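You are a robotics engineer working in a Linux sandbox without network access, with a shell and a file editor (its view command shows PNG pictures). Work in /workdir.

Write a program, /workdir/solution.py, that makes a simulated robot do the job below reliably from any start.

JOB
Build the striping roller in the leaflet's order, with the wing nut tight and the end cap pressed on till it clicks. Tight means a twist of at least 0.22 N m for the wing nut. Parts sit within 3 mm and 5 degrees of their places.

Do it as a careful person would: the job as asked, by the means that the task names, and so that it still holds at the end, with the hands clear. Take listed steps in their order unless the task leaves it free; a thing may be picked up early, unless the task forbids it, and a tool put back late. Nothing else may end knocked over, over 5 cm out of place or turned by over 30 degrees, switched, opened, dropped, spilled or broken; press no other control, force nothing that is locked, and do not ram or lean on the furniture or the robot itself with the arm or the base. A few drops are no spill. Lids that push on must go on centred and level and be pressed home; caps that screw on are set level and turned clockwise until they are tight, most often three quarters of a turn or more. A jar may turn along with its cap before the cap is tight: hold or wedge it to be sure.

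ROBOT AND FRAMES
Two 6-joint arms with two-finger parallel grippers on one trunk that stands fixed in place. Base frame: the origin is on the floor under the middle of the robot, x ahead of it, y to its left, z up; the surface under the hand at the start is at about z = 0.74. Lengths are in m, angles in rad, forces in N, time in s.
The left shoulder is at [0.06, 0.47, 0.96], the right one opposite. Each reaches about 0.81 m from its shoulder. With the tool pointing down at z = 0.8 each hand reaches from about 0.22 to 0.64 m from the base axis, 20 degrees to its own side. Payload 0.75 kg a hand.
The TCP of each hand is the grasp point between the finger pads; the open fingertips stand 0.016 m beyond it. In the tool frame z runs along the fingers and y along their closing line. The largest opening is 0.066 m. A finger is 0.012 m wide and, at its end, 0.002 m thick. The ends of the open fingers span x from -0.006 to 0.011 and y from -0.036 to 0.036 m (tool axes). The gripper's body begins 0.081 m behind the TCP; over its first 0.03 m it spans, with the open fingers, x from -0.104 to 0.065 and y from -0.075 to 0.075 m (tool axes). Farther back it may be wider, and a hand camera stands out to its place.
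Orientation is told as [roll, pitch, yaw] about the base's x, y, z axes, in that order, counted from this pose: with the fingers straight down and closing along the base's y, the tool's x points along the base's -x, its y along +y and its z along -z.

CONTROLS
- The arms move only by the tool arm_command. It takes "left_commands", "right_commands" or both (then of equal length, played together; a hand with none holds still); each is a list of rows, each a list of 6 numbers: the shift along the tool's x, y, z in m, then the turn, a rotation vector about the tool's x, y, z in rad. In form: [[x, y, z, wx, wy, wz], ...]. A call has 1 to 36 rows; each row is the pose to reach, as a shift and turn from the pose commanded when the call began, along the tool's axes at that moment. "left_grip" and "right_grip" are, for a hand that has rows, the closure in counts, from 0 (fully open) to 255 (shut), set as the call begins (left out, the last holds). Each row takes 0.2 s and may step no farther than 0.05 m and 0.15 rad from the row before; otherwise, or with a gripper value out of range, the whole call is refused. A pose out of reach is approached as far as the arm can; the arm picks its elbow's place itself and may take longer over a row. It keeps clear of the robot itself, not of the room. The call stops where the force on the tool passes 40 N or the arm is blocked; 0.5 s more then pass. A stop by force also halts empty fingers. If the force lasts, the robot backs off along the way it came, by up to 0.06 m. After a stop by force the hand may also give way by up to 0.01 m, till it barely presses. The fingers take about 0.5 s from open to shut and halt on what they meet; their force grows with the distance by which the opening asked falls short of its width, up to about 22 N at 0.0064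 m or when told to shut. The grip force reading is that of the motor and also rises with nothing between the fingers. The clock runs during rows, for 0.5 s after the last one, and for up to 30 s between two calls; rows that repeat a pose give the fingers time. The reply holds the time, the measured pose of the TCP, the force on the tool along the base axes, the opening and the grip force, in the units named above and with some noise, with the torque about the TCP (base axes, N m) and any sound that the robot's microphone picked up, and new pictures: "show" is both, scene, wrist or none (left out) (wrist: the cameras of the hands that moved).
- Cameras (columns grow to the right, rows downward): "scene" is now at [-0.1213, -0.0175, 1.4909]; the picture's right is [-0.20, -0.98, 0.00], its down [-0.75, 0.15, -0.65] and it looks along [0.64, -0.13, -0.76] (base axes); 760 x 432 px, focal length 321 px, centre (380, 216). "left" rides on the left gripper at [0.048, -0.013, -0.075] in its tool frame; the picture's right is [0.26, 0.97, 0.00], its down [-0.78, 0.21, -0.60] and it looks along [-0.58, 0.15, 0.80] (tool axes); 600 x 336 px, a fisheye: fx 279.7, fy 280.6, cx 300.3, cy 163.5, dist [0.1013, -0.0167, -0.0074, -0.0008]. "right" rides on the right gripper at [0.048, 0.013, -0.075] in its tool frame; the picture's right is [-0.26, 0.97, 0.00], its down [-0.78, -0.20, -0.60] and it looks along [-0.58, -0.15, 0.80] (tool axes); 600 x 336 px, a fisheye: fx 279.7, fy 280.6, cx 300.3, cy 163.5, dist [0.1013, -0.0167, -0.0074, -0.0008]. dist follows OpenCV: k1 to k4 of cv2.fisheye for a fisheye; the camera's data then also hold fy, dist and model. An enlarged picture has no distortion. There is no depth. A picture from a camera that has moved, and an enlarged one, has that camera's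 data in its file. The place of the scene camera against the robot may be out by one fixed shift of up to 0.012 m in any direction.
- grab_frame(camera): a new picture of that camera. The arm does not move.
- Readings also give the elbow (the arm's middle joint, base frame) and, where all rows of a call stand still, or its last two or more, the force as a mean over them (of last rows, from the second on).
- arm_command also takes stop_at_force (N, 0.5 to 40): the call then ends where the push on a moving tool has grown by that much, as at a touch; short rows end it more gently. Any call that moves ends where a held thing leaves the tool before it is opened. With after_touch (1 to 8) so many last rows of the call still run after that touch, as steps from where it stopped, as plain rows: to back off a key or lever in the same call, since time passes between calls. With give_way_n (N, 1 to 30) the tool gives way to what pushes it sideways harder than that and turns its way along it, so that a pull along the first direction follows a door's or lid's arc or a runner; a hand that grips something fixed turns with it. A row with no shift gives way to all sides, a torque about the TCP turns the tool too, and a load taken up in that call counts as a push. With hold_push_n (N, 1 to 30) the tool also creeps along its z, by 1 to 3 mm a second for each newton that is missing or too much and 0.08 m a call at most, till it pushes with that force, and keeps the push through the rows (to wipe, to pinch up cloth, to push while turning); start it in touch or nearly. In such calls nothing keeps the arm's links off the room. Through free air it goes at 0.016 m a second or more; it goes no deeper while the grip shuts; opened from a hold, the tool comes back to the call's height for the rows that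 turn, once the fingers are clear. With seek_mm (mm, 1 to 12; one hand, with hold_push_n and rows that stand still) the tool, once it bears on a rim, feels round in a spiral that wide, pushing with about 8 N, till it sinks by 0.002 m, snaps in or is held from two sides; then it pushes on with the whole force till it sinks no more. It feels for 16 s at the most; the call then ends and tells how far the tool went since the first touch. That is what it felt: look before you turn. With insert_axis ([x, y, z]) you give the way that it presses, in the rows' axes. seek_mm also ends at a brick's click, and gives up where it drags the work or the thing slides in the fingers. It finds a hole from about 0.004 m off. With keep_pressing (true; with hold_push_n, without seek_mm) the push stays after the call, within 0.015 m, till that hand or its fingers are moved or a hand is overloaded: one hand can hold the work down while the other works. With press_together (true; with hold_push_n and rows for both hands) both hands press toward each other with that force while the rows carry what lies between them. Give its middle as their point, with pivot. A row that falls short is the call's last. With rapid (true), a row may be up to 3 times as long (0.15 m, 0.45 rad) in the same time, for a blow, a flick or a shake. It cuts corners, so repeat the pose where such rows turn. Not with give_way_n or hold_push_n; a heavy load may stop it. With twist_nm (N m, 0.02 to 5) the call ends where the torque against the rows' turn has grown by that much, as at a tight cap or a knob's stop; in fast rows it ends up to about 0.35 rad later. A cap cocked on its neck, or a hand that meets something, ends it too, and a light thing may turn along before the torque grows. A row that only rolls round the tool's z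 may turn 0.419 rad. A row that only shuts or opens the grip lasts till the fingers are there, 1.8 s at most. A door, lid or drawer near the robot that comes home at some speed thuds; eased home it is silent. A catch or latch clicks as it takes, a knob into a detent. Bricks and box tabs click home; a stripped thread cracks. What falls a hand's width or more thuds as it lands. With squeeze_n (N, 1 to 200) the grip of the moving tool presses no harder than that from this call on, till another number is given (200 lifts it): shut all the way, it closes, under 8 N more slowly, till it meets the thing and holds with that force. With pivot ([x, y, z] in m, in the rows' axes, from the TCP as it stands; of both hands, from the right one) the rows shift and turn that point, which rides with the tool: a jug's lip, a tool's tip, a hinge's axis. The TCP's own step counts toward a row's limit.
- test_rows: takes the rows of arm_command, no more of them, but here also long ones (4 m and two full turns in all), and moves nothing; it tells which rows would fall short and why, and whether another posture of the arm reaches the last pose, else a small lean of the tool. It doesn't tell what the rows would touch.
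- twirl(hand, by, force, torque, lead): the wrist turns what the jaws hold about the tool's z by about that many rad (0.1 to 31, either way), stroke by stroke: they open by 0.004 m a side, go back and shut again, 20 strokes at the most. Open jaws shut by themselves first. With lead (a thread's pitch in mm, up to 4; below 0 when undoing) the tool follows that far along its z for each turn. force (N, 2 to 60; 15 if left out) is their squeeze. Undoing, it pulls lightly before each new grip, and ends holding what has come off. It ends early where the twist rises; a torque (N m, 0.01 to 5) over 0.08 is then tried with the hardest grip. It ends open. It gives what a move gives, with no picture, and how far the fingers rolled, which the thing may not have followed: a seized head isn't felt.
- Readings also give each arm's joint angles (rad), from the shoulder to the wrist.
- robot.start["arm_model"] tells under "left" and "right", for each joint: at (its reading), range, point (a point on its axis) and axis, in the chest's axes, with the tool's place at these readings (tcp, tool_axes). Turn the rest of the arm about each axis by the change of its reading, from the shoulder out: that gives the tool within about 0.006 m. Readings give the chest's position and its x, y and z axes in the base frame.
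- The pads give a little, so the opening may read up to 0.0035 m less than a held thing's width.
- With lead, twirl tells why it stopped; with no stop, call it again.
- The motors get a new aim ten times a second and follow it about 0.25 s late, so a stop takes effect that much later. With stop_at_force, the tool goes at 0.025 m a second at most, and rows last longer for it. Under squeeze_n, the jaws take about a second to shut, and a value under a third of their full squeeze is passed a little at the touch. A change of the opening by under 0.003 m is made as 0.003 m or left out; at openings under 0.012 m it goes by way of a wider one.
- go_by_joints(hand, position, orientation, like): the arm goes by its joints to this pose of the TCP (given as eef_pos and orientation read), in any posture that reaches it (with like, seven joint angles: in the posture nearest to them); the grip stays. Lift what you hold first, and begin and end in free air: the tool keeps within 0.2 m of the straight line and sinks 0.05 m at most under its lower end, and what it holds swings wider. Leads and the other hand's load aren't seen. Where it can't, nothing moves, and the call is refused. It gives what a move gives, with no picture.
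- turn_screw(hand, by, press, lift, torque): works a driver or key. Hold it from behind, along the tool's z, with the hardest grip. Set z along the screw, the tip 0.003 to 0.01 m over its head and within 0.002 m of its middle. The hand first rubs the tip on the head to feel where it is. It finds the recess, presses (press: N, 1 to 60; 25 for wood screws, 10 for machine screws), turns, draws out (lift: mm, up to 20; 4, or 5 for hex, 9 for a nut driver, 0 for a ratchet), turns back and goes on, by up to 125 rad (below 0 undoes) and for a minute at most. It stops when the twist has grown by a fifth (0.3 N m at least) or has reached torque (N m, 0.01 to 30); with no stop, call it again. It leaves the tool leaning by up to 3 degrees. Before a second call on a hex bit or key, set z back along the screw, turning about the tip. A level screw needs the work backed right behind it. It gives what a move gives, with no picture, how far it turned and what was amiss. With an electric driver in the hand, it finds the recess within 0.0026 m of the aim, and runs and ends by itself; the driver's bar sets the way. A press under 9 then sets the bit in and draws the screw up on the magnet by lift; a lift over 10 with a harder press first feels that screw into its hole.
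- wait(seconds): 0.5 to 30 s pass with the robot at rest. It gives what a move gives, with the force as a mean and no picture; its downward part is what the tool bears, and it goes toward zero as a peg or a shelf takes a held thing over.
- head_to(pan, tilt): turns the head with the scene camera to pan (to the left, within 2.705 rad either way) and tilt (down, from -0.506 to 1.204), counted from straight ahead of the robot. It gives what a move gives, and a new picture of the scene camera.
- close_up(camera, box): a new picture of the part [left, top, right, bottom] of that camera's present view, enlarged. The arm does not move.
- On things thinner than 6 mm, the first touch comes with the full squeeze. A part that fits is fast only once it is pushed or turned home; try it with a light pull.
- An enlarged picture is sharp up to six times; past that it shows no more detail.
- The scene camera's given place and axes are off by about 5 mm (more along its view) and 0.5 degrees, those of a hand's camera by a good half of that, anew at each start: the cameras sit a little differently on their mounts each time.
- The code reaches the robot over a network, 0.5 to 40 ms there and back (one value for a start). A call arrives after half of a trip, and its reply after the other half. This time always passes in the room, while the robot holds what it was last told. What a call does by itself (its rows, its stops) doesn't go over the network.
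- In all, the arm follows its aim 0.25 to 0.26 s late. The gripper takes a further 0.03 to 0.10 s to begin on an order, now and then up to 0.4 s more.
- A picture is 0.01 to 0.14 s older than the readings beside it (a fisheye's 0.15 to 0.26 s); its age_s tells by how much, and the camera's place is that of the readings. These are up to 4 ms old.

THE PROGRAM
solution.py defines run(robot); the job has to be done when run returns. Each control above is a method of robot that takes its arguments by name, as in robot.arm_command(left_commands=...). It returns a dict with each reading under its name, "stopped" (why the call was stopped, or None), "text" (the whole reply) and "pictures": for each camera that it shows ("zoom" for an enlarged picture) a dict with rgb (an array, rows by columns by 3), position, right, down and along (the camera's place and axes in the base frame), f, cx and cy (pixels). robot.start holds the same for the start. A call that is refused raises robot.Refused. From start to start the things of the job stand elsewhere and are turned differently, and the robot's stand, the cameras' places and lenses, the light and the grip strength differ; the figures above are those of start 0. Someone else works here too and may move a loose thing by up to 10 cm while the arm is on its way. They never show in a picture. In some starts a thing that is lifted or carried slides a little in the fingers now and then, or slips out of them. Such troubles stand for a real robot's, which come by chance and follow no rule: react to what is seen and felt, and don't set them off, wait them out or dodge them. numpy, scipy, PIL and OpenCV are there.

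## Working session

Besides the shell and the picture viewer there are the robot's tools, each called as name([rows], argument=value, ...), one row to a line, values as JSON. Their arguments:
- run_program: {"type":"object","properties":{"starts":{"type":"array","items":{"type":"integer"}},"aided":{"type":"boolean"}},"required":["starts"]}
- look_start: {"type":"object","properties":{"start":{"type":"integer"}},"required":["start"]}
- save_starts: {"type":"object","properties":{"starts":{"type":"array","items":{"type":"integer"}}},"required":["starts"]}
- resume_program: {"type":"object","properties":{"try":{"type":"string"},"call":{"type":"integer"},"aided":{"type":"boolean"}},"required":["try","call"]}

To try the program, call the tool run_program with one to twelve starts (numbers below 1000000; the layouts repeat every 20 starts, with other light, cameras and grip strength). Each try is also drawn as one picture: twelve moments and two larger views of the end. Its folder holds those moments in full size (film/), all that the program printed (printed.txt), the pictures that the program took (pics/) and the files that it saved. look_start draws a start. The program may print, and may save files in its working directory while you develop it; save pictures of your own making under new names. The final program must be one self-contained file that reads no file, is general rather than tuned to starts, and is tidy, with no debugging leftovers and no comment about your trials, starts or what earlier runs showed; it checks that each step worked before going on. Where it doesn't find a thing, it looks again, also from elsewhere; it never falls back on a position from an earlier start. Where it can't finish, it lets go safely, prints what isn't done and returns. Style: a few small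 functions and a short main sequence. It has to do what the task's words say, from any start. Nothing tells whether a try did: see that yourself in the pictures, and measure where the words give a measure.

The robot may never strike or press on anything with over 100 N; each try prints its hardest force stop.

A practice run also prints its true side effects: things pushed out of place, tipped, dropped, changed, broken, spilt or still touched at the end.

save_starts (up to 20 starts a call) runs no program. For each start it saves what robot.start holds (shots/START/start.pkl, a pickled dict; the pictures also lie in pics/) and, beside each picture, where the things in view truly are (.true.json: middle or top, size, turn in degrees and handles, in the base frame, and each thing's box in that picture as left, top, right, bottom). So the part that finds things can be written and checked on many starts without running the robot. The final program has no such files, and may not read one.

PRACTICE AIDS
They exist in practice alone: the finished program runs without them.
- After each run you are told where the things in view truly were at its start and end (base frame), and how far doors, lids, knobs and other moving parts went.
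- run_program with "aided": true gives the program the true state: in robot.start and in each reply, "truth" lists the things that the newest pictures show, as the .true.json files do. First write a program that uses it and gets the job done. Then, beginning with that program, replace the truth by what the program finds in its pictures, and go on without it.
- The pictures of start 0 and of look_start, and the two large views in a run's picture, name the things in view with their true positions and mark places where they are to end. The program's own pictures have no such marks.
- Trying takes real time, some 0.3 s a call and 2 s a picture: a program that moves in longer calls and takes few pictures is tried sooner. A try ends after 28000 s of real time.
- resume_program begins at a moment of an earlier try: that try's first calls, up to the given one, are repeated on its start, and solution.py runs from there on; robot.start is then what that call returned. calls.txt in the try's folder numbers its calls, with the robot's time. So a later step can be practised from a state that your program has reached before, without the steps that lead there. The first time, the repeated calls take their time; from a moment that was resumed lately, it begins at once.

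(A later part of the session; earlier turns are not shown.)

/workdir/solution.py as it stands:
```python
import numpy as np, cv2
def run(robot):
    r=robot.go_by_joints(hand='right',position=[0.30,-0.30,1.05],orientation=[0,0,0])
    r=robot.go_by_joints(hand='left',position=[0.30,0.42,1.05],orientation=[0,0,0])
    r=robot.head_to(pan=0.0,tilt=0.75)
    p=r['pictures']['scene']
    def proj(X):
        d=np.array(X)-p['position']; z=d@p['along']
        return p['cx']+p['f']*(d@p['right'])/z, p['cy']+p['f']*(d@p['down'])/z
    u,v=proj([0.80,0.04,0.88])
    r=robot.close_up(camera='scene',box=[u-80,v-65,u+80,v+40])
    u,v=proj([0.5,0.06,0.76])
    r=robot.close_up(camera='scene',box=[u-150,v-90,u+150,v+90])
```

View /workdir/v/a.png

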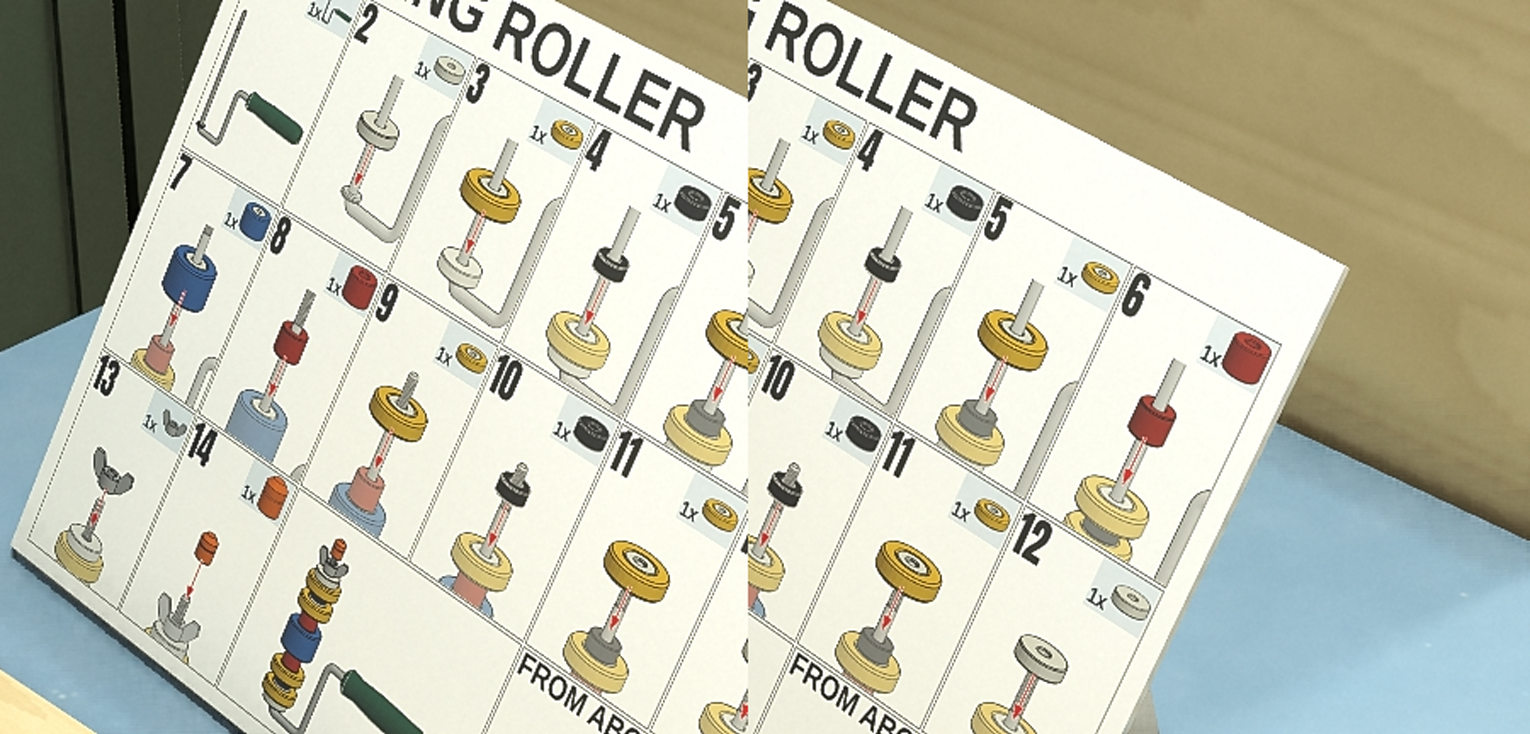

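View /workdir/v/b.png

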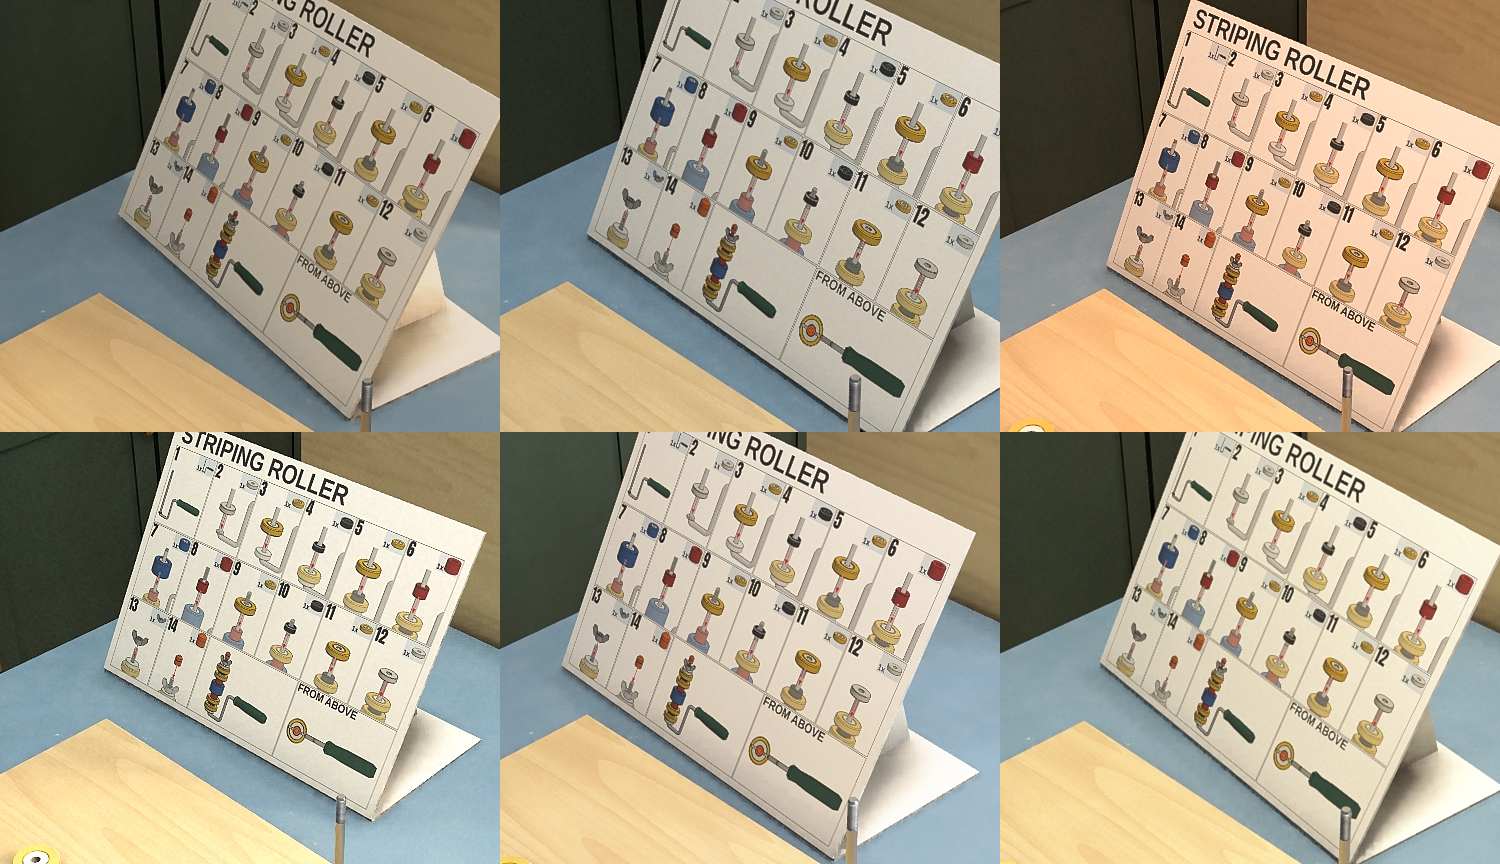

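```bash
mkdir -p /workdir/dev; cd /workdir/dev; cat > base.py <<'E'
import numpy as np, cv2, pickle, time
from scipy.spatial.transform import Rotation as Rot
np.set_printoptions(precision=4,suppress=True,linewidth=160)
R0=np.diag([-1.,1,-1])
def rpy2R(a): return Rot.from_euler('xyz',a).as_matrix()@R0
def R2rpy(R): return Rot.from_matrix(R@R0).as_euler('xyz')
def aim(az,tilt,roll=0): return rpy2R([0,-np.radians(tilt),np.radians(az)])@Rot.from_rotvec([0,0,np.radians(roll)]).as_matrix()
class Log:
    def __init__(s,robot):
        s.r=robot; s.start=robot.start; s.Refused=robot.Refused; s.log=[]; s.last=dict(robot.start)
    def __getattr__(s,n):
        def f(tag=None,**k):
            r=getattr(s.r,n)(**k)
            q={a:b for a,b in r.items() if a!='pictures'}
            q['pictures']={c:{a:b for a,b in p.items() if a!='rgb'} for c,p in r.get('pictures',{}).items()}
            s.log.append((n,k,q,tag)); s.last.update(r)
            return r
        return f
    def dump(s,name='log.pkl'):
        st={a:b for a,b in s.start.items() if a!='pictures'}
        pickle.dump((st,s.log),open(name,'wb'))
class Arm:
    def __init__(s,robot,side):
        s.rb=robot; s.side=side; s.p,s.R=s.meas()
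    def meas(s):
        l=s.rb.last; return np.array(l[s.side+'_eef_pos']),rpy2R(l[s.side+'_orientation'])
    def joints(s,p,R,**k):
        r=s.rb.go_by_joints(hand=s.side,position=list(map(float,p)),orientation=list(map(float,R2rpy(R))),tag=(s.side,np.array(p),R),**k)
        s.p,s.R=np.array(p,float),R; return r
    def row(s,p,R): return [float(x) for x in np.r_[s.R.T@(np.array(p)-s.p),Rot.from_matrix(s.R.T@R).as_rotvec()]]
    def path(s,poses,grip=None,**k):
        rows=[s.row(p,R) for p,R in poses]
        k[s.side+'_commands']=rows
        if grip is not None: k[s.side+'_grip']=grip
        r=s.rb.arm_command(tag=(s.side,np.array(poses[-1][0]),poses[-1][1]),**k)
        s.p,s.R=np.array(poses[-1][0],float),poses[-1][1]
        return r
    def to(s,p,R=None,step=0.03,hold=0,**k):
        R=s.R if R is None else R; p=np.array(p,float)
        w=Rot.from_matrix(s.R.T@R).as_rotvec()
        n=int(max(1,np.ceil(np.linalg.norm(p-s.p)/step),np.ceil(np.linalg.norm(w)/0.12)))
        P=[(s.p+(p-s.p)*t,s.R@Rot.from_rotvec(w*t).as_matrix()) for t in np.arange(1,n+1)/n]
        P+=P[-1:]*hold
        for i in range(0,len(P),36): r=s.path(P[i:i+36],**k)
        return r
def project(p,X):
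    d=np.array(X)-p['position']; x,y,z=d@p['right'],d@p['down'],d@p['along']
    if p.get('model')=='fisheye':
        r=np.hypot(x,y); t=np.arctan2(r,z); k=p['dist']; td=t*(1+k[0]*t**2+k[1]*t**4+k[2]*t**6+k[3]*t**8)
        return np.stack([p['cx']+p['f']*td*x/r,p['cy']+p['fy']*td*y/r],-1)
    return np.stack([p['cx']+p['f']*x/z,p['cy']+p.get('fy',p['f'])*y/z],-1)
E
cat > e1.py <<'E'
def run(robot):
    rb=Log(robot); L=Arm(rb,'left'); Rr=Arm(rb,'right')
    Rr.joints([0.30,-0.30,1.05],aim(0,0)); L.joints([0.30,0.42,1.05],aim(0,0))
    rb.head_to(pan=0.0,tilt=0.75)
    ax=np.array([0.605,-0.038,0.96])
    for A,az in ((L,-43),(Rr,38)):
        for t in (0,20,30,35,40,45,50,55,60):
            r=rb.test_rows(**{A.side+'_commands':[A.row(ax,aim(az,t))]})
            print(A.side,t,r['text'][:250])
    L.joints(ax+[-0.03,0.03,0.03],aim(-43,55))
    print(rb.last['text'])
    rb.grab_frame(camera='left'); r=rb.grab_frame(camera='scene'); p=r['pictures']['scene']
    u,v=project(p,ax+[-0.03,0.05,0.03]); rb.close_up(camera='scene',box=[u-100,v-60,u+100,v+60])
    L.to(ax+[-0.04,0.04,-0.03],hold=2)
    rb.grab_frame(camera='left')
    r=rb.close_up(camera='left',box=[200,80,400,200]); print(r['text'],{a:b for a,b in r['pictures']['zoom'].items() if a!='rgb'})
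    L.to(ax+[-0.04,0.04,0.03],hold=2)
    c=L.p.copy()
    for d in np.eye(3):
        for s in list(range(1,11))+list(range(9,-11,-1))+list(range(-9,1)):
            L.to(c+d*s*0.0015)
    for i in range(3): rb.wait(seconds=2)
    rb.dump()
E
cat base.py e1.py > ../solution.py
```

```text
(no output)
```

run_program(starts=[0], aided=true)

```text
start 0: the program ran to its end; ended at 103 s after 152 calls; force stops 0; side effects: none; picture: runs/004_start0/film.png
truly, at the start (base frame, m): end disc middle [0.541, 0.181, 0.756], turned -135.0 degrees; narrow foam ring middle [0.658, 0.191, 0.757], turned -135.0 degrees; short spacer middle [0.59, 0.23, 0.756], turned -135.0 degrees; narrow foam ring middle [0.714, 0.248, 0.757], turned -135.0 degrees; long spacer middle [0.336, -0.025, 0.76], turned -135.0 degrees; wide foam ring middle [0.318, -0.148, 0.765], turned -135.0 degrees; long spacer middle [0.29, -0.071, 0.76], turned -135.0 degrees; narrow foam ring middle [0.375, -0.092, 0.757], turned -135.0 degrees; short spacer middle [0.636, 0.276, 0.756], turned -135.0 degrees; narrow foam ring middle [0.689, 0.329, 0.757], turned -135.0 degrees; end disc middle [0.385, 0.025, 0.756], turned -135.0 degrees; wing nut middle [0.488, 0.127, 0.76], turned -135.0 degrees; end cap middle [0.431, 0.071, 0.76], turned -135.0 degrees; roller frame middle [0.541, -0.102, 0.84], turned -135.0 degrees; roller parts board middle [0.544, 0.021, 0.789], turned -135.0 degrees
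truly, at the end (base frame, m): end disc middle [0.541, 0.181, 0.756], turned -135.0 degrees; narrow foam ring middle [0.658, 0.191, 0.757], turned -135.0 degrees; short spacer middle [0.59, 0.23, 0.756], turned -135.0 degrees; narrow foam ring middle [0.714, 0.248, 0.757], turned -135.0 degrees; long spacer middle [0.336, -0.025, 0.76], turned -135.0 degrees; wide foam ring middle [0.318, -0.148, 0.765], turned -135.0 degrees; long spacer middle [0.29, -0.071, 0.76], turned -135.0 degrees; narrow foam ring middle [0.375, -0.092, 0.757], turned -135.0 degrees; short spacer middle [0.636, 0.276, 0.756], turned -135.0 degrees; narrow foam ring middle [0.689, 0.329, 0.757], turned -135.0 degrees; end disc middle [0.385, 0.025, 0.756], turned -135.0 degrees; wing nut middle [0.488, 0.127, 0.76], turned -135.0 degrees; end cap middle [0.431, 0.071, 0.76], turned -135.0 degrees; roller frame middle [0.541, -0.102, 0.84], turned -135.0 degrees; roller parts board middle [0.544, 0.021, 0.789], turned -135.0 degrees; striping roller leaflet middle [0.938, -0.013, 0.873], turned -141.0 degrees
d; short by 0.066 m and 0.122 rad; no clear posture reaches the last pose from here)
left 40 left hand would fall short: row 1 (row 1: the arm is stretched; short by 0.043 m and 0.07 rad; no clear posture reaches the last pose from here; it does with the tool turned by [-0.349, -0.384, 0.0] rad about the base axes)
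left 45 left hand would fall short: row 1 (row 1: the arm is stretched; short by 0.021 m and 0.035 rad; no clear posture reaches the last pose from here; it does with the tool turned by [-0.349, -0.384, 0.0] rad about the base axes)
left 50 every row is in reach
left 55 every row is in reach
left 60 every row is in reach
right 0 right hand would fall short: row 1 (row 1: the arm is stretched; short by 0.138 m and 0.209 rad; no clear posture reaches the last pose from here)
right 20 right hand would fall short: row 1 (row 1: the arm is stretched; short by 0.07 m and 0.122 rad; no clear posture reaches the last pose from here; it does with the tool turned by [0.314, -0.419, 0.0] rad about the base axes)
right 30 right hand would fall short: row 1 (row 1: the arm is stretched; short by 0.021 m and 0.035 rad; no clear posture reaches the last pose from here; it does with the tool turned by [0.489, -0.087, 0.192] rad about the base axes)
right 35 every row is in reach
right 40 every row is in reach
right 45 every row is in reach
right 50 every row is in reach
right 55 every row is in reach
right 60 every row is in reach
clock: 6.5
left_eef_pos: [0.5708, -0.0059, 0.9754]
left_orientation: [0.005, -0.925, -0.757]
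left_contact_force: [-8.9, 7.7, -1.4]
left_wrist_torque: [0.07, 0.17, -0.01]
left_gripper_width: 0.0659
left_gripper_force: 0.0
left_joint angles: [0.75, 0.723, 0.0, 1.016, 0.0, 0.478, -0.005]
left_elbow: [0.238, 0.3042, 1.146]
right_eef_pos: [0.3, -0.2985, 1.0441]
right_orientation: [-0.014, 0.019, 0.0]
right_contact_force: [4.6, 3.0, 1.2]
right_wrist_torque: [-0.07, 0.13, -0.04]
right_gripper_width: 0.0659
right_gripper_force: 0.1
right_joint angles: [0.62, -0.194, 0.0, 1.84, 0.002, 1.522, 0.618]
right_elbow: [0.06, -0.4699, 1.2661]
chest position: [-0.0, -0.0, 0.9602]
chest axes: [[1.0, -0.0001, 0.0], [0.0001, 1.0, 0.0], [0.0, 0.0, 1.0]]
head pan, tilt: [0.002, 0.749]
2.85 times; it has an f, cx and cy of its own {'position': array([0.4888, 0.052 , 0.9293]), 'right': array([ 0.5507,  0.808 , -0.2092]), 'down': array([0.1212, 0.1706, 0.9779]), 'along': array([ 0.8258, -0.5638, -0.004 ]), 'f': 796.1, 'cx': 300.7, 'cy': 371.1, 'age_s': 0.225}
```

```bash
cd /workdir; ls runs/004*/ runs/004*/pics; cat runs/004*/printed.txt | cut -c1-400
```

```text
runs/004_start0/:
calls.txt
film
film.png
log.pkl
pics
printed.txt
solution.py

runs/004_start0/pics:
000_left.json
000_left.png
000_right.json
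000_right.png
000_scene.json
000_scene.png
003_scene.json
003_scene.png
023_left.json
023_left.png
024_scene.json
024_scene.png
025_zoom.json
025_zoom.png
027_left.json
027_left.png
028_zoom.json
028_zoom.png
left 0 left hand would fall short: row 1 (row 1: the arm is stretched; short by 0.195 m and 0.262 rad; no clear posture reaches the last pose from here)
left 20 left hand would fall short: row 1 (row 1: the arm is stretched; short by 0.13 m and 0.192 rad; no clear posture reaches the last pose from here)
left 30 left hand would fall short: row 1 (row 1: the arm is stretched; short by 0.088 m and 0.14 rad; no clear posture reaches the last pose from here)
left 35 left hand would fall short: row 1 (row 1: the arm is stretched; short by 0.066 m and 0.122 rad; no clear posture reaches the last pose from here)
left 40 left hand would fall short: row 1 (row 1: the arm is stretched; short by 0.043 m and 0.07 rad; no clear posture reaches the last pose from here; it does with the tool turned by [-0.349, -0.384, 0.0] rad about the base axes)
left 45 left hand would fall short: row 1 (row 1: the arm is stretched; short by 0.021 m and 0.035 rad; no clear posture reaches the last pose from here; it does with the tool turned by [-0.349, -0.384, 0.0] rad about the base axes)
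left 50 every row is in reach
left 55 every row is in reach
left 60 every row is in reach
right 0 right hand would fall short: row 1 (row 1: the arm is stretched; short by 0.138 m and 0.209 rad; no clear posture reaches the last pose from here)
right 20 right hand would fall short: row 1 (row 1: the arm is stretched; short by 0.07 m and 0.122 rad; no clear posture reaches the last pose from here; it does with the tool turned by [0.314, -0.419, 0.0] rad about the base axes)
right 30 right hand would fall short: row 1 (row 1: the arm is stretched; short by 0.021 m and 0.035 rad; no clear posture reaches the last pose from here; it does with the tool turned by [0.489, -0.087, 0.192] rad about the base axes)
right 35 every row is in reach
right 40 every row is in reach
right 45 every row is in reach
right 50 every row is in reach
right 55 every row is in reach
right 60 every row is in reach
clock: 6.5
left_eef_pos: [0.5708, -0.0059, 0.9754]
left_orientation: [0.005, -0.925, -0.757]
left_contact_force: [-8.9, 7.7, -1.4]
left_wrist_torque: [0.07, 0.17, -0.01]
left_gripper_width: 0.0659
left_gripper_force: 0.0
left_joint angles: [0.75, 0.723, 0.0, 1.016, 0.0, 0.478, -0.005]
left_elbow: [0.238, 0.3042, 1.146]
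right_eef_pos: [0.3, -0.2985, 1.0441]
right_orientation: [-0.014, 0.019, 0.0]
right_contact_force: [4.6, 3.0, 1.2]
right_wrist_torque: [-0.07, 0.13, -0.04]
right_gripper_width: 0.0659
right_gripper_force: 0.1
right_joint angles: [0.62, -0.194, 0.0, 1.84, 0.002, 1.522, 0.618]
right_elbow: [0.06, -0.4699, 1.2661]
chest position: [-0.0, -0.0, 0.9602]
chest axes: [[1.0, -0.0001, 0.0], [0.0001, 1.0, 0.0], [0.0, 0.0, 1.0]]
head pan, tilt: [0.002, 0.749]
2.85 times; it has an f, cx and cy of its own {'position': array([0.4888, 0.052 , 0.9293]), 'right': array([ 0.5507,  0.808 , -0.2092]), 'down': array([0.1212, 0.1706, 0.9779]), 'along': array([ 0.8258, -0.5638, -0.004 ]), 'f': 796.1, 'cx': 300.7, 'cy': 371.1, 'age_s': 0.225}
```

```bash
cd /workdir; cat > dev/mont.py <<'E'
import sys,cv2,numpy as np
# mont.py out cols scale files...
out,cols,sc=sys.argv[1],int(sys.argv[2]),float(sys.argv[3])
ims=[]
for f in sys.argv[4:]:
    im=cv2.imread(f); im=cv2.resize(im,None,fx=sc,fy=sc,interpolation=cv2.INTER_AREA if sc<1 else cv2.INTER_CUBIC)
    cv2.putText(im,f.split('/')[-1][:-4],(3,12),0,0.42,(0,255,255),1); ims.append(im)
h=max(i.shape[0] for i in ims); w=max(i.shape[1] for i in ims)
rows=(len(ims)+cols-1)//cols
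M=np.zeros((rows*h,cols*w,3),np.uint8)
for k,i in enumerate(ims): M[k//cols*h:k//cols*h+i.shape[0],k%cols*w:k%cols*w+i.shape[1]]=i
cv2.imwrite(out,M)
E
P=runs/004_start0/pics; python3 dev/mont.py v/a.png 2 1 $P/023_left.png $P/025_zoom.png $P/027_left.png $P/028_zoom.png
cat > /tmp/a.py <<'E'
import sys; sys.path.insert(0,'/workdir/dev')
from base import *
st,log=pickle.load(open('/workdir/runs/004_start0/log.pkl','rb'))
k=0
for n,a,r,tag in log[28:]:
    if tag:
        if k%2==0 and (k<42 or k>80): print((tag[1]-log[28][3][1])*1000,(np.array(r['left_eef_pos'])-tag[1])*1000,r['left_joint angles'],r['left_contact_force'])
        k+=1
    else: print(n,r['left_eef_pos'])
print(log[30][2].keys())
E
python3 /tmp/a.py
```

```text
[0. 0. 0.] [ -2.4   0.4 -36.4] [0.747, 0.702, 0.0, 1.117, 0.017, 0.424, -0.019] [0.2, -1.2, -4.6]
[3. 0. 0.] [ -2.6  -0.1 -29.6] [0.745, 0.7, 0.0, 1.1, 0.019, 0.433, -0.021] [-1.8, 1.4, -3.3]
[6. 0. 0.] [ -3.9   0.4 -26.2] [0.742, 0.7, 0.0, 1.093, 0.023, 0.435, -0.028] [-4.7, 3.6, -3.1]
[9. 0. 0.] [ -4.4  -0.  -18.8] [0.74, 0.7, 0.0, 1.073, 0.028, 0.445, -0.033] [-7.8, 5.7, -2.7]
[12.  0.  0.] [ -4.4  -0.  -13. ] [0.735, 0.7, 0.0, 1.058, 0.035, 0.452, -0.042] [-9.6, 8.5, -1.2]
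[15.  0.  0.] [ -3.    1.1 -13.4] [0.73, 0.71, 0.0, 1.038, 0.044, 0.459, -0.052] [-10.2, 8.2, -0.2]
[12.  0.  0.] [  0.3   1.  -13.5] [0.73, 0.712, 0.0, 1.038, 0.042, 0.457, -0.049] [4.0, -3.5, 2.2]
[9. 0. 0.] [  1.3   2.7 -21.6] [0.73, 0.712, 0.0, 1.059, 0.037, 0.449, -0.044] [8.1, -6.4, 0.9]
[6. 0. 0.] [  1.4   1.9 -26.8] [0.735, 0.712, 0.0, 1.073, 0.03, 0.442, -0.035] [9.7, -7.8, -0.1]
[3. 0. 0.] [  0.9   1.6 -30.6] [0.738, 0.707, 0.0, 1.089, 0.023, 0.435, -0.024] [11.8, -9.8, -0.9]
[0. 0. 0.] [  1.5   1.3 -30.1] [0.744, 0.7, 0.0, 1.101, 0.014, 0.429, -0.016] [11.3, -9.9, -0.6]
[-3.  0.  0.] [  1.6   1.  -29.9] [0.747, 0.693, 0.0, 1.115, 0.005, 0.424, -0.005] [10.8, -9.7, -0.1]
[-6.  0.  0.] [  1.1   0.8 -29.3] [0.752, 0.682, 0.0, 1.133, -0.005, 0.419, 0.007] [11.0, -10.1, -1.6]
[-9.  0.  0.] [  1.4   1.7 -29.3] [0.754, 0.672, 0.0, 1.152, -0.01, 0.407, 0.014] [11.2, -9.7, -0.7]
[-12.   0.   0.] [  1.5   1.9 -29.2] [0.757, 0.663, 0.0, 1.166, -0.017, 0.401, 0.023] [10.6, -10.5, -1.2]
[-15.   0.   0.] [  1.7   2.3 -29. ] [0.761, 0.654, 0.0, 1.18, -0.026, 0.396, 0.031] [10.4, -9.4, 0.4]
[-12.   0.   0.] [ -1.5   2.2 -28.5] [0.761, 0.654, 0.0, 1.18, -0.023, 0.396, 0.028] [0.1, -0.3, -2.9]
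[-9.  0.  0.] [ -2.9   0.8 -23.4] [0.759, 0.653, 0.0, 1.168, -0.012, 0.401, 0.017] [-4.7, 3.7, -2.4]
[-6.  0.  0.] [ -3.2   0.6 -17. ] [0.756, 0.653, 0.0, 1.152, -0.005, 0.41, 0.009] [-8.1, 6.1, -2.0]
[-3.  0.  0.] [ -3.6   1.7 -13.4] [0.752, 0.653, 0.0, 1.141, 0.003, 0.414, -0.003] [-8.3, 7.8, -0.9]
[0. 0. 0.] [ -3.9   0.7 -12.3] [0.749, 0.663, 0.0, 1.121, 0.009, 0.424, -0.009] [-10.2, 8.0, -0.8]
[0. 0. 3.] [ -2.1  -0.6 -31.7] [0.749, 0.695, 0.0, 1.108, 0.009, 0.429, -0.01] [6.5, -7.0, -2.4]
[0. 0. 6.] [ -3.    0.3 -35.1] [0.749, 0.693, 0.0, 1.108, 0.01, 0.44, -0.01] [0.5, -0.4, -4.8]
[0. 0. 9.] [ -3.1   0.5 -36.5] [0.749, 0.689, 0.0, 1.107, 0.01, 0.445, -0.01] [1.8, -1.8, -4.6]
[ 0.  0. 12.] [ -2.8   0.3 -34.9] [0.749, 0.688, 0.0, 1.096, 0.01, 0.456, -0.01] [-0.4, 0.3, -5.2]
[ 0.  0. 15.] [ -2.9   0.5 -36.8] [0.749, 0.684, 0.0, 1.094, 0.01, 0.461, -0.01] [1.6, -1.9, -4.3]
[ 0.  0. 12.] [ -2.9   0.1 -32.5] [0.749, 0.684, 0.0, 1.093, 0.01, 0.463, -0.01] [0.2, -0.3, -2.4]
[0. 0. 9.] [ -2.1  -0.3 -27.4] [0.749, 0.684, 0.0, 1.093, 0.01, 0.454, -0.01] [8.9, -7.8, -0.6]
[0. 0. 6.] [ -1.3  -0.7 -23.3] [0.749, 0.682, 0.0, 1.094, 0.01, 0.447, -0.01] [7.5, -7.8, 1.3]
[0. 0. 3.] [ -1.8  -0.  -24. ] [0.749, 0.682, 0.0, 1.108, 0.01, 0.433, -0.01] [8.7, -8.2, -0.1]
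[0. 0. 0.] [ -1.5  -0.5 -20.4] [0.749, 0.682, 0.0, 1.108, 0.01, 0.426, -0.01] [5.9, -5.9, 0.6]
[ 0.  0. -3.] [ -1.5  -0.6 -17.8] [0.749, 0.682, 0.0, 1.112, 0.012, 0.421, -0.012] [5.9, -6.1, 1.0]
[ 0.  0. -6.] [ -1.7  -0.2 -17.3] [0.747, 0.682, 0.0, 1.121, 0.012, 0.41, -0.012] [5.3, -5.4, 1.6]
[ 0.  0. -9.] [ -1.3  -0.5 -13.9] [0.747, 0.682, 0.0, 1.122, 0.012, 0.403, -0.012] [3.5, -4.0, 1.5]
[  0.   0. -12.] [ -0.8  -0.7 -10.2] [0.747, 0.682, 0.0, 1.122, 0.01, 0.398, -0.012] [1.9, -2.5, 2.4]
[  0.   0. -15.] [-1.  -0.4 -9.4] [0.747, 0.682, 0.0, 1.129, 0.01, 0.391, -0.01] [2.9, -2.6, 2.4]
[  0.   0. -12.] [ -1.1  -0.4 -12.9] [0.747, 0.682, 0.0, 1.129, 0.01, 0.391, -0.012] [0.7, -1.6, 0.3]
[ 0.  0. -9.] [ -1.8   0.1 -17.2] [0.747, 0.682, 0.0, 1.129, 0.012, 0.398, -0.012] [-3.4, 3.9, -0.5]
[ 0.  0. -6.] [ -2.2   0.7 -20.9] [0.747, 0.682, 0.0, 1.129, 0.014, 0.405, -0.014] [-3.2, 1.8, -1.3]
[ 0.  0. -3.] [ -2.6   1.1 -24.1] [0.747, 0.682, 0.0, 1.127, 0.014, 0.412, -0.014] [-3.0, 2.4, -3.6]
[0. 0. 0.] [ -3.1   1.6 -27. ] [0.747, 0.682, 0.0, 1.124, 0.014, 0.422, -0.014] [-2.8, 2.2, -3.2]
wait [0.5621, 0.0033, 0.9642]
wait [0.5622, 0.0032, 0.9653]
wait [0.5624, 0.0029, 0.9662]
dict_keys(['stopped', 'text', 'clock', 'left_eef_pos', 'left_orientation', 'left_contact_force', 'left_wrist_torque', 'left_gripper_width', 'left_gripper_force', 'left_joint angles', 'left_elbow', 'right_eef_pos', 'right_orientation', 'right_contact_force', 'right_wrist_torque', 'right_gripper_width', 'right_gripper_force', 'right_joint angles', 'right_elbow', "left joints allow a turn about the tool's z of", 'chest position', 'chest axes', 'head pan, tilt', 'truth', 'pictures'])
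```

View /workdir/v/a.png

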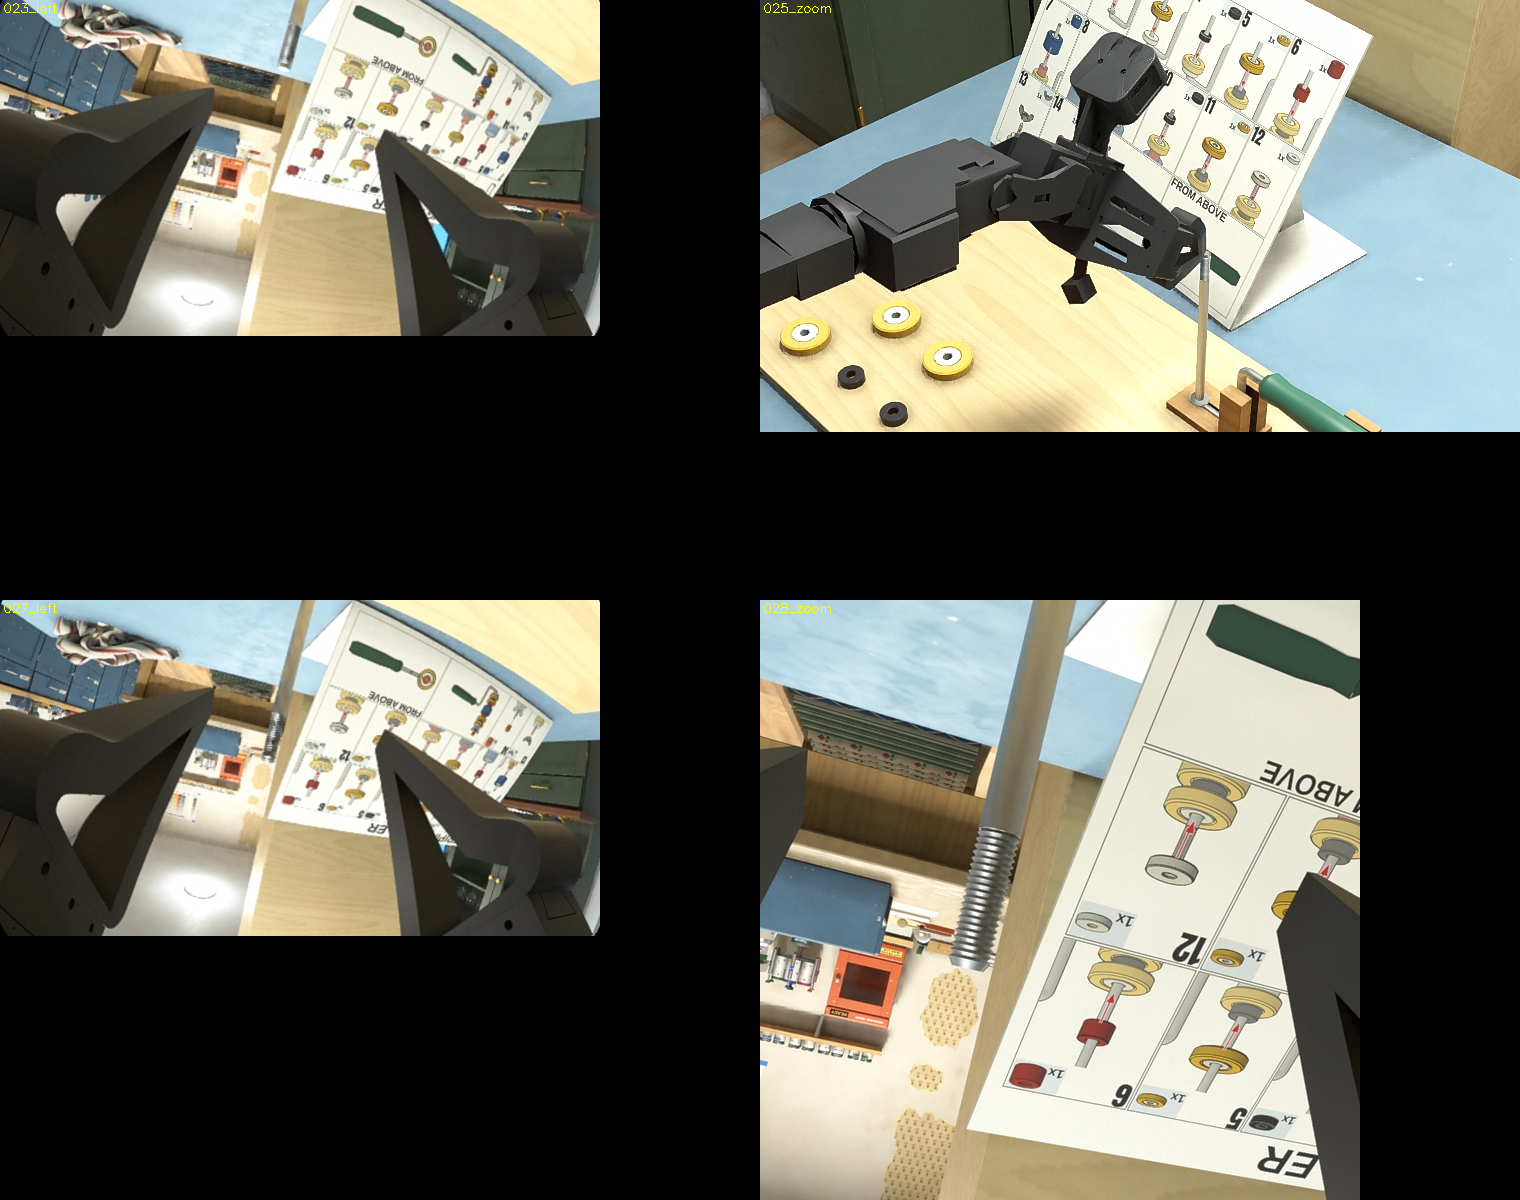

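```bash
cd /workdir/dev; cat > kin.py <<'E'
class Kin:
    def __init__(s,start,side):
        m=start['arm_model'][side]; J=[0,1,3,4,5,6]; s.J=J
        c=np.array(start['chest position'])
        s.at=np.array(m['at'])[J]; s.pt=np.array(m['point'])[J]+c
        a=np.array(m['axis'])[J]; s.ax=a/np.linalg.norm(a,axis=1)[:,None]
        s.p0=np.array(m['tcp'])+c; s.R0=Rot.from_matrix(np.array(m['tool_axes']).T).as_matrix()
        s.range=np.array(m['range'])[J]
    def fk(s,q,jac=False):
        R=np.eye(3); t=np.zeros(3); A=[];P=[]
        for a,p,M in zip(s.ax,s.pt,Rot.from_rotvec(s.ax*(q-s.at)[:,None]).as_matrix()):
            A.append(R@a); P.append(R@p+t)
            t=t+R@(p-M@p); R=R@M
        p=R@s.p0+t; Rt=R@s.R0
        if not jac: return p,Rt
        A=np.array(A); return p,Rt,np.vstack([np.cross(A,p-np.array(P)).T,A.T])
    def ik(s,p,R,q):
        q=np.array(q,float)
        for i in range(40):
            a,B,J=s.fk(q,True); e=np.r_[p-a,Rot.from_matrix(R@B.T).as_rotvec()]
            if np.abs(e).max()<1e-6: break
            d=np.linalg.solve(J.T@J+1e-7*np.eye(6),J.T@e); q+=d*min(1,0.3/np.abs(d).max())
        return q
E
cat > /tmp/a.py <<'E'
import sys; sys.path.insert(0,'/workdir/dev')
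from base import *
exec(open('/workdir/dev/kin.py').read())
import matplotlib; 
st,log=pickle.load(open('/workdir/runs/004_start0/log.pkl','rb'))
K=Kin(st,'left')
D=[]
for n,a,r,tag in log[22:]:
    if tag:
        qr=np.array(r['left_joint angles'])[K.J]
        p,R=np.array(r['left_eef_pos']),rpy2R(r['left_orientation'])
        q=K.ik(p,R,qr); qc=K.ik(tag[1],tag[2],qr)
        J=K.fk(q,True)[2]; tau=J.T@np.r_[r['left_contact_force'],r['left_wrist_torque']]
        D.append((qr,q,qc,tau))
D=np.array(D)
print((D[:,0]-D[:,1]).mean(0),(D[:,0]-D[:,1]).std(0))
import matplotlib.pyplot as plt
f,ax=plt.subplots(3,6,figsize=(18,9))
for j in range(6):
    ax[0,j].plot(D[:,2,j],D[:,1,j],'.-'); ax[1,j].plot(D[:,2,j]-D[:,1,j],'.-'); ax[2,j].plot(D[:,2,j]-D[:,1,j],D[:,3,j],'.')
    print(j,np.polyfit(D[:,2,j]-D[:,1,j],D[:,3,j],1))
plt.tight_layout();plt.savefig('/workdir/v/a.png',dpi=75)
E
python3 /tmp/a.py; pip list 2>/dev/null | head -60
```

```text
Traceback (most recent call last):
  File "/tmp/a.py", line 4, in <module>
    import matplotlib;
    ^^^^^^^^^^^^^^^^^
ModuleNotFoundError: No module named 'matplotlib'
```

```bash
cd /workdir/dev; cat > plot.py <<'E'
import cv2,numpy as np
COL=[(200,0,0),(0,0,220),(0,150,0),(0,140,220),(160,0,160),(0,0,0)]
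def panel(series,w=260,h=220,title='',line=True):
    im=np.full((h,w,3),255,np.uint8)
    X=np.concatenate([np.asarray(s[0],float) for s in series]);Y=np.concatenate([np.asarray(s[1],float) for s in series])
    x0,x1,y0,y1=X.min(),X.max()+1e-9,Y.min(),Y.max()+1e-9
    f=lambda x,y:(int(8+(x-x0)/(x1-x0)*(w-16)),int(h-16-(y-y0)/(y1-y0)*(h-34)))
    if y0<0<y1: cv2.line(im,f(x0,0),f(x1,0),(200,200,200))
    for c,(x,y) in zip(COL,series):
        P=[f(a,b) for a,b in zip(x,y)]
        for p in P: cv2.circle(im,p,1,c,-1)
        if line: cv2.polylines(im,[np.array(P)],False,c,1,cv2.LINE_AA)
    cv2.putText(im,f'{title} y {y0:.4g}..{y1:.4g}',(2,12),0,0.4,(0,0,0)); cv2.putText(im,f'x {x0:.4g}..{x1:.4g}',(2,h-3),0,0.4,(0,0,0))
    cv2.rectangle(im,(0,0),(w-1,h-1),(150,150,150)); return im
def grid(P,name='/workdir/v/a.png'): cv2.imwrite(name,np.vstack([np.hstack(r) for r in P]))
E
cat > /tmp/a.py <<'E'
import sys; sys.path.insert(0,'/workdir/dev')
from base import *
from plot import *
exec(open('/workdir/dev/kin.py').read())
st,log=pickle.load(open('/workdir/runs/004_start0/log.pkl','rb'))
K=Kin(st,'left')
D=[]
for n,a,r,tag in log[22:]:
    if tag:
        qr=np.array(r['left_joint angles'])[K.J]
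        p,R=np.array(r['left_eef_pos']),rpy2R(r['left_orientation'])
        q=K.ik(p,R,qr); qc=K.ik(tag[1],tag[2],qr)
        J=K.fk(q,True)[2]; tau=J.T@np.r_[r['left_contact_force'],r['left_wrist_torque']]
        D.append((qr,q,qc,tau))
D=np.array(D)
print((D[:,0]-D[:,1]).mean(0),(D[:,0]-D[:,1]).std(0))
grid([[panel([(D[:,2,j],D[:,1,j])]) for j in range(6)],[panel([(range(len(D)),D[:,2,j]-D[:,1,j])]) for j in range(6)],[panel([(D[:,2,j]-D[:,1,j],D[:,3,j])],line=False) for j in range(6)]])
for j in range(6): print(j,np.polyfit(D[:,2,j]-D[:,1,j],D[:,3,j],1))
E
python3 /tmp/a.py
```

```text
[ 0.     -0.0003 -0.0003 -0.0002  0.0005  0.0002] [0.0007 0.0008 0.0011 0.0024 0.0014 0.0026]
0 [-79.0666   0.0794]
1 [-38.756   -0.3307]
2 [-197.0087   -1.8913]
3 [-4.5316 -0.0154]
4 [202.193    0.5757]
5 [ 8.0844 -0.0253]
```

View /workdir/v/a.png

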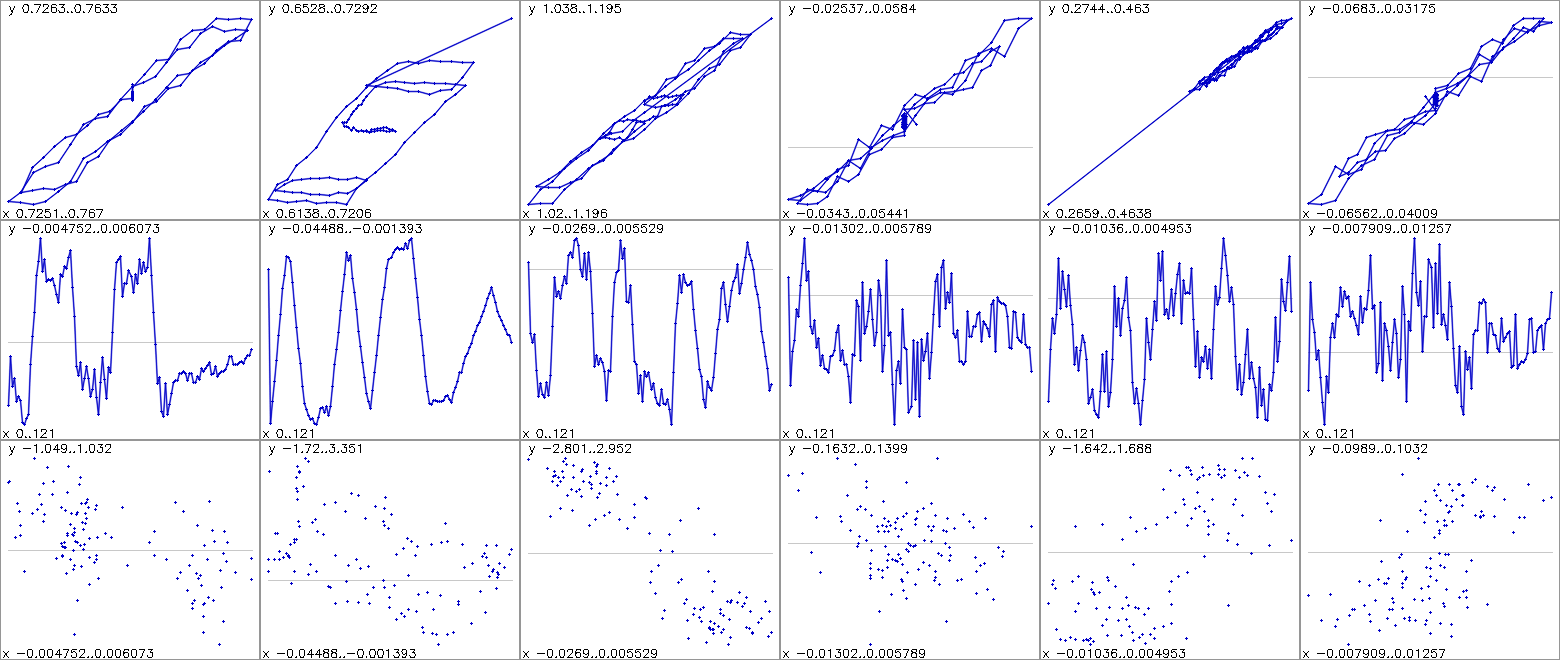

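```bash
cd /workdir/dev; cat > e2.py <<'E'
def run(robot):
    rb=Log(robot); L=Arm(rb,'left'); Rr=Arm(rb,'right')
    Rr.joints([0.30,-0.30,1.05],aim(0,0)); L.joints([0.30,0.42,1.05],aim(0,0))
    rb.head_to(pan=0.0,tilt=0.75)
    ax=np.array([0.605,-0.038,0.96])
    L.joints(ax+[-0.03,0.03,0.05],aim(-43,55))
    K=Kin(robot.start,'left')
    L.to(ax+[-0.02,0.02,0.01],hold=2)
    q0=K.ik(L.p,L.R,np.array(rb.last['left_joint angles'])[K.J])
    for j,st in enumerate([0.001,0.003,0.002,0.001,0.001,0.001]):
        for i,s in enumerate(list(range(1,15))+list(range(13,-15,-1))+list(range(-13,1))):
            q=q0.copy(); q[j]+=s*st
            L.path([K.fk(q)]*2)
            if i%7==6: rb.close_up(camera='left',box=[200,30,400,230])
    rb.dump()
E
cat base.py kin.py e2.py > ../solution.py
```

```text
(no output)
```

run_program(starts=[0])

```text
start 0: the program ran to its end; ended at 318 s after 389 calls; force stops 0; side effects: none; picture: runs/005_start0/film.png
truly, at the start (base frame, m): end disc middle [0.541, 0.181, 0.756], turned -135.0 degrees; narrow foam ring middle [0.658, 0.191, 0.757], turned -135.0 degrees; short spacer middle [0.59, 0.23, 0.756], turned -135.0 degrees; narrow foam ring middle [0.714, 0.248, 0.757], turned -135.0 degrees; long spacer middle [0.336, -0.025, 0.76], turned -135.0 degrees; wide foam ring middle [0.318, -0.148, 0.765], turned -135.0 degrees; long spacer middle [0.29, -0.071, 0.76], turned -135.0 degrees; narrow foam ring middle [0.375, -0.092, 0.757], turned -135.0 degrees; short spacer middle [0.636, 0.276, 0.756], turned -135.0 degrees; narrow foam ring middle [0.689, 0.329, 0.757], turned -135.0 degrees; end disc middle [0.385, 0.025, 0.756], turned -135.0 degrees; wing nut middle [0.488, 0.127,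 0.76], turned -135.0 degrees; end cap middle [0.431, 0.071, 0.76], turned -135.0 degrees; roller frame middle [0.541, -0.102, 0.84], turned -135.0 degrees; roller parts board middle [0.544, 0.021, 0.789], turned -135.0 degrees
truly, at the end (base frame, m): end disc middle [0.541, 0.181, 0.756], turned -135.0 degrees; narrow foam ring middle [0.658, 0.191, 0.757], turned -135.0 degrees; short spacer middle [0.59, 0.23, 0.756], turned -135.0 degrees; narrow foam ring middle [0.714, 0.248, 0.757], turned -135.0 degrees; long spacer middle [0.336, -0.025, 0.76], turned -135.0 degrees; wide foam ring middle [0.318, -0.148, 0.765], turned -135.0 degrees; long spacer middle [0.29, -0.071, 0.76], turned -135.0 degrees; narrow foam ring middle [0.375, -0.092, 0.757], turned -135.0 degrees; short spacer middle [0.636, 0.276, 0.756], turned -135.0 degrees; narrow foam ring middle [0.689, 0.329, 0.757], turned -135.0 degrees; end disc middle [0.385, 0.025, 0.756], turned -135.0 degrees; wing nut middle [0.488, 0.127, 0.76], turned -135.0 degrees; end cap middle [0.431, 0.071, 0.76], turned -135.0 degrees; roller frame middle [0.541, -0.102, 0.84], turned -135.0 degrees; roller parts board middle [0.544, 0.021, 0.789], turned -135.0 degrees; striping roller leaflet middle [0.938, -0.013, 0.873], turned -141.0 degrees
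```

```bash
cd /workdir; cat > /tmp/a.py <<'E'
import sys; sys.path.insert(0,'/workdir/dev')
from base import *
from plot import *
exec(open('/workdir/dev/kin.py').read())
st,log=pickle.load(open('/workdir/runs/005_start0/log.pkl','rb'))
K=Kin(st,'left')
D=[]
for n,a,r,tag in log[5:]:
    if tag:
        qr=np.array(r['left_joint angles'])[K.J]
        p,R=np.array(r['left_eef_pos']),rpy2R(r['left_orientation'])
        q=K.ik(p,R,qr); qc=K.ik(tag[1],tag[2],qr)
        D.append((qr,q,qc))
D=np.array(D); print(D.shape)
S=lambda j:slice(56*j,56*j+56)
grid([[panel([(D[S(j),2,j],D[S(j),1,j]),(D[S(j),2,j],D[S(j),0,j])]) for j in range(6)],[panel([(range(len(D)),D[:,2,j]-D[:,1,j])]) for j in range(6)],[panel([(range(len(D)),D[:,1,j])]) for j in range(6)]])
E
python3 /tmp/a.py
```

```text
(336, 3, 6)
```

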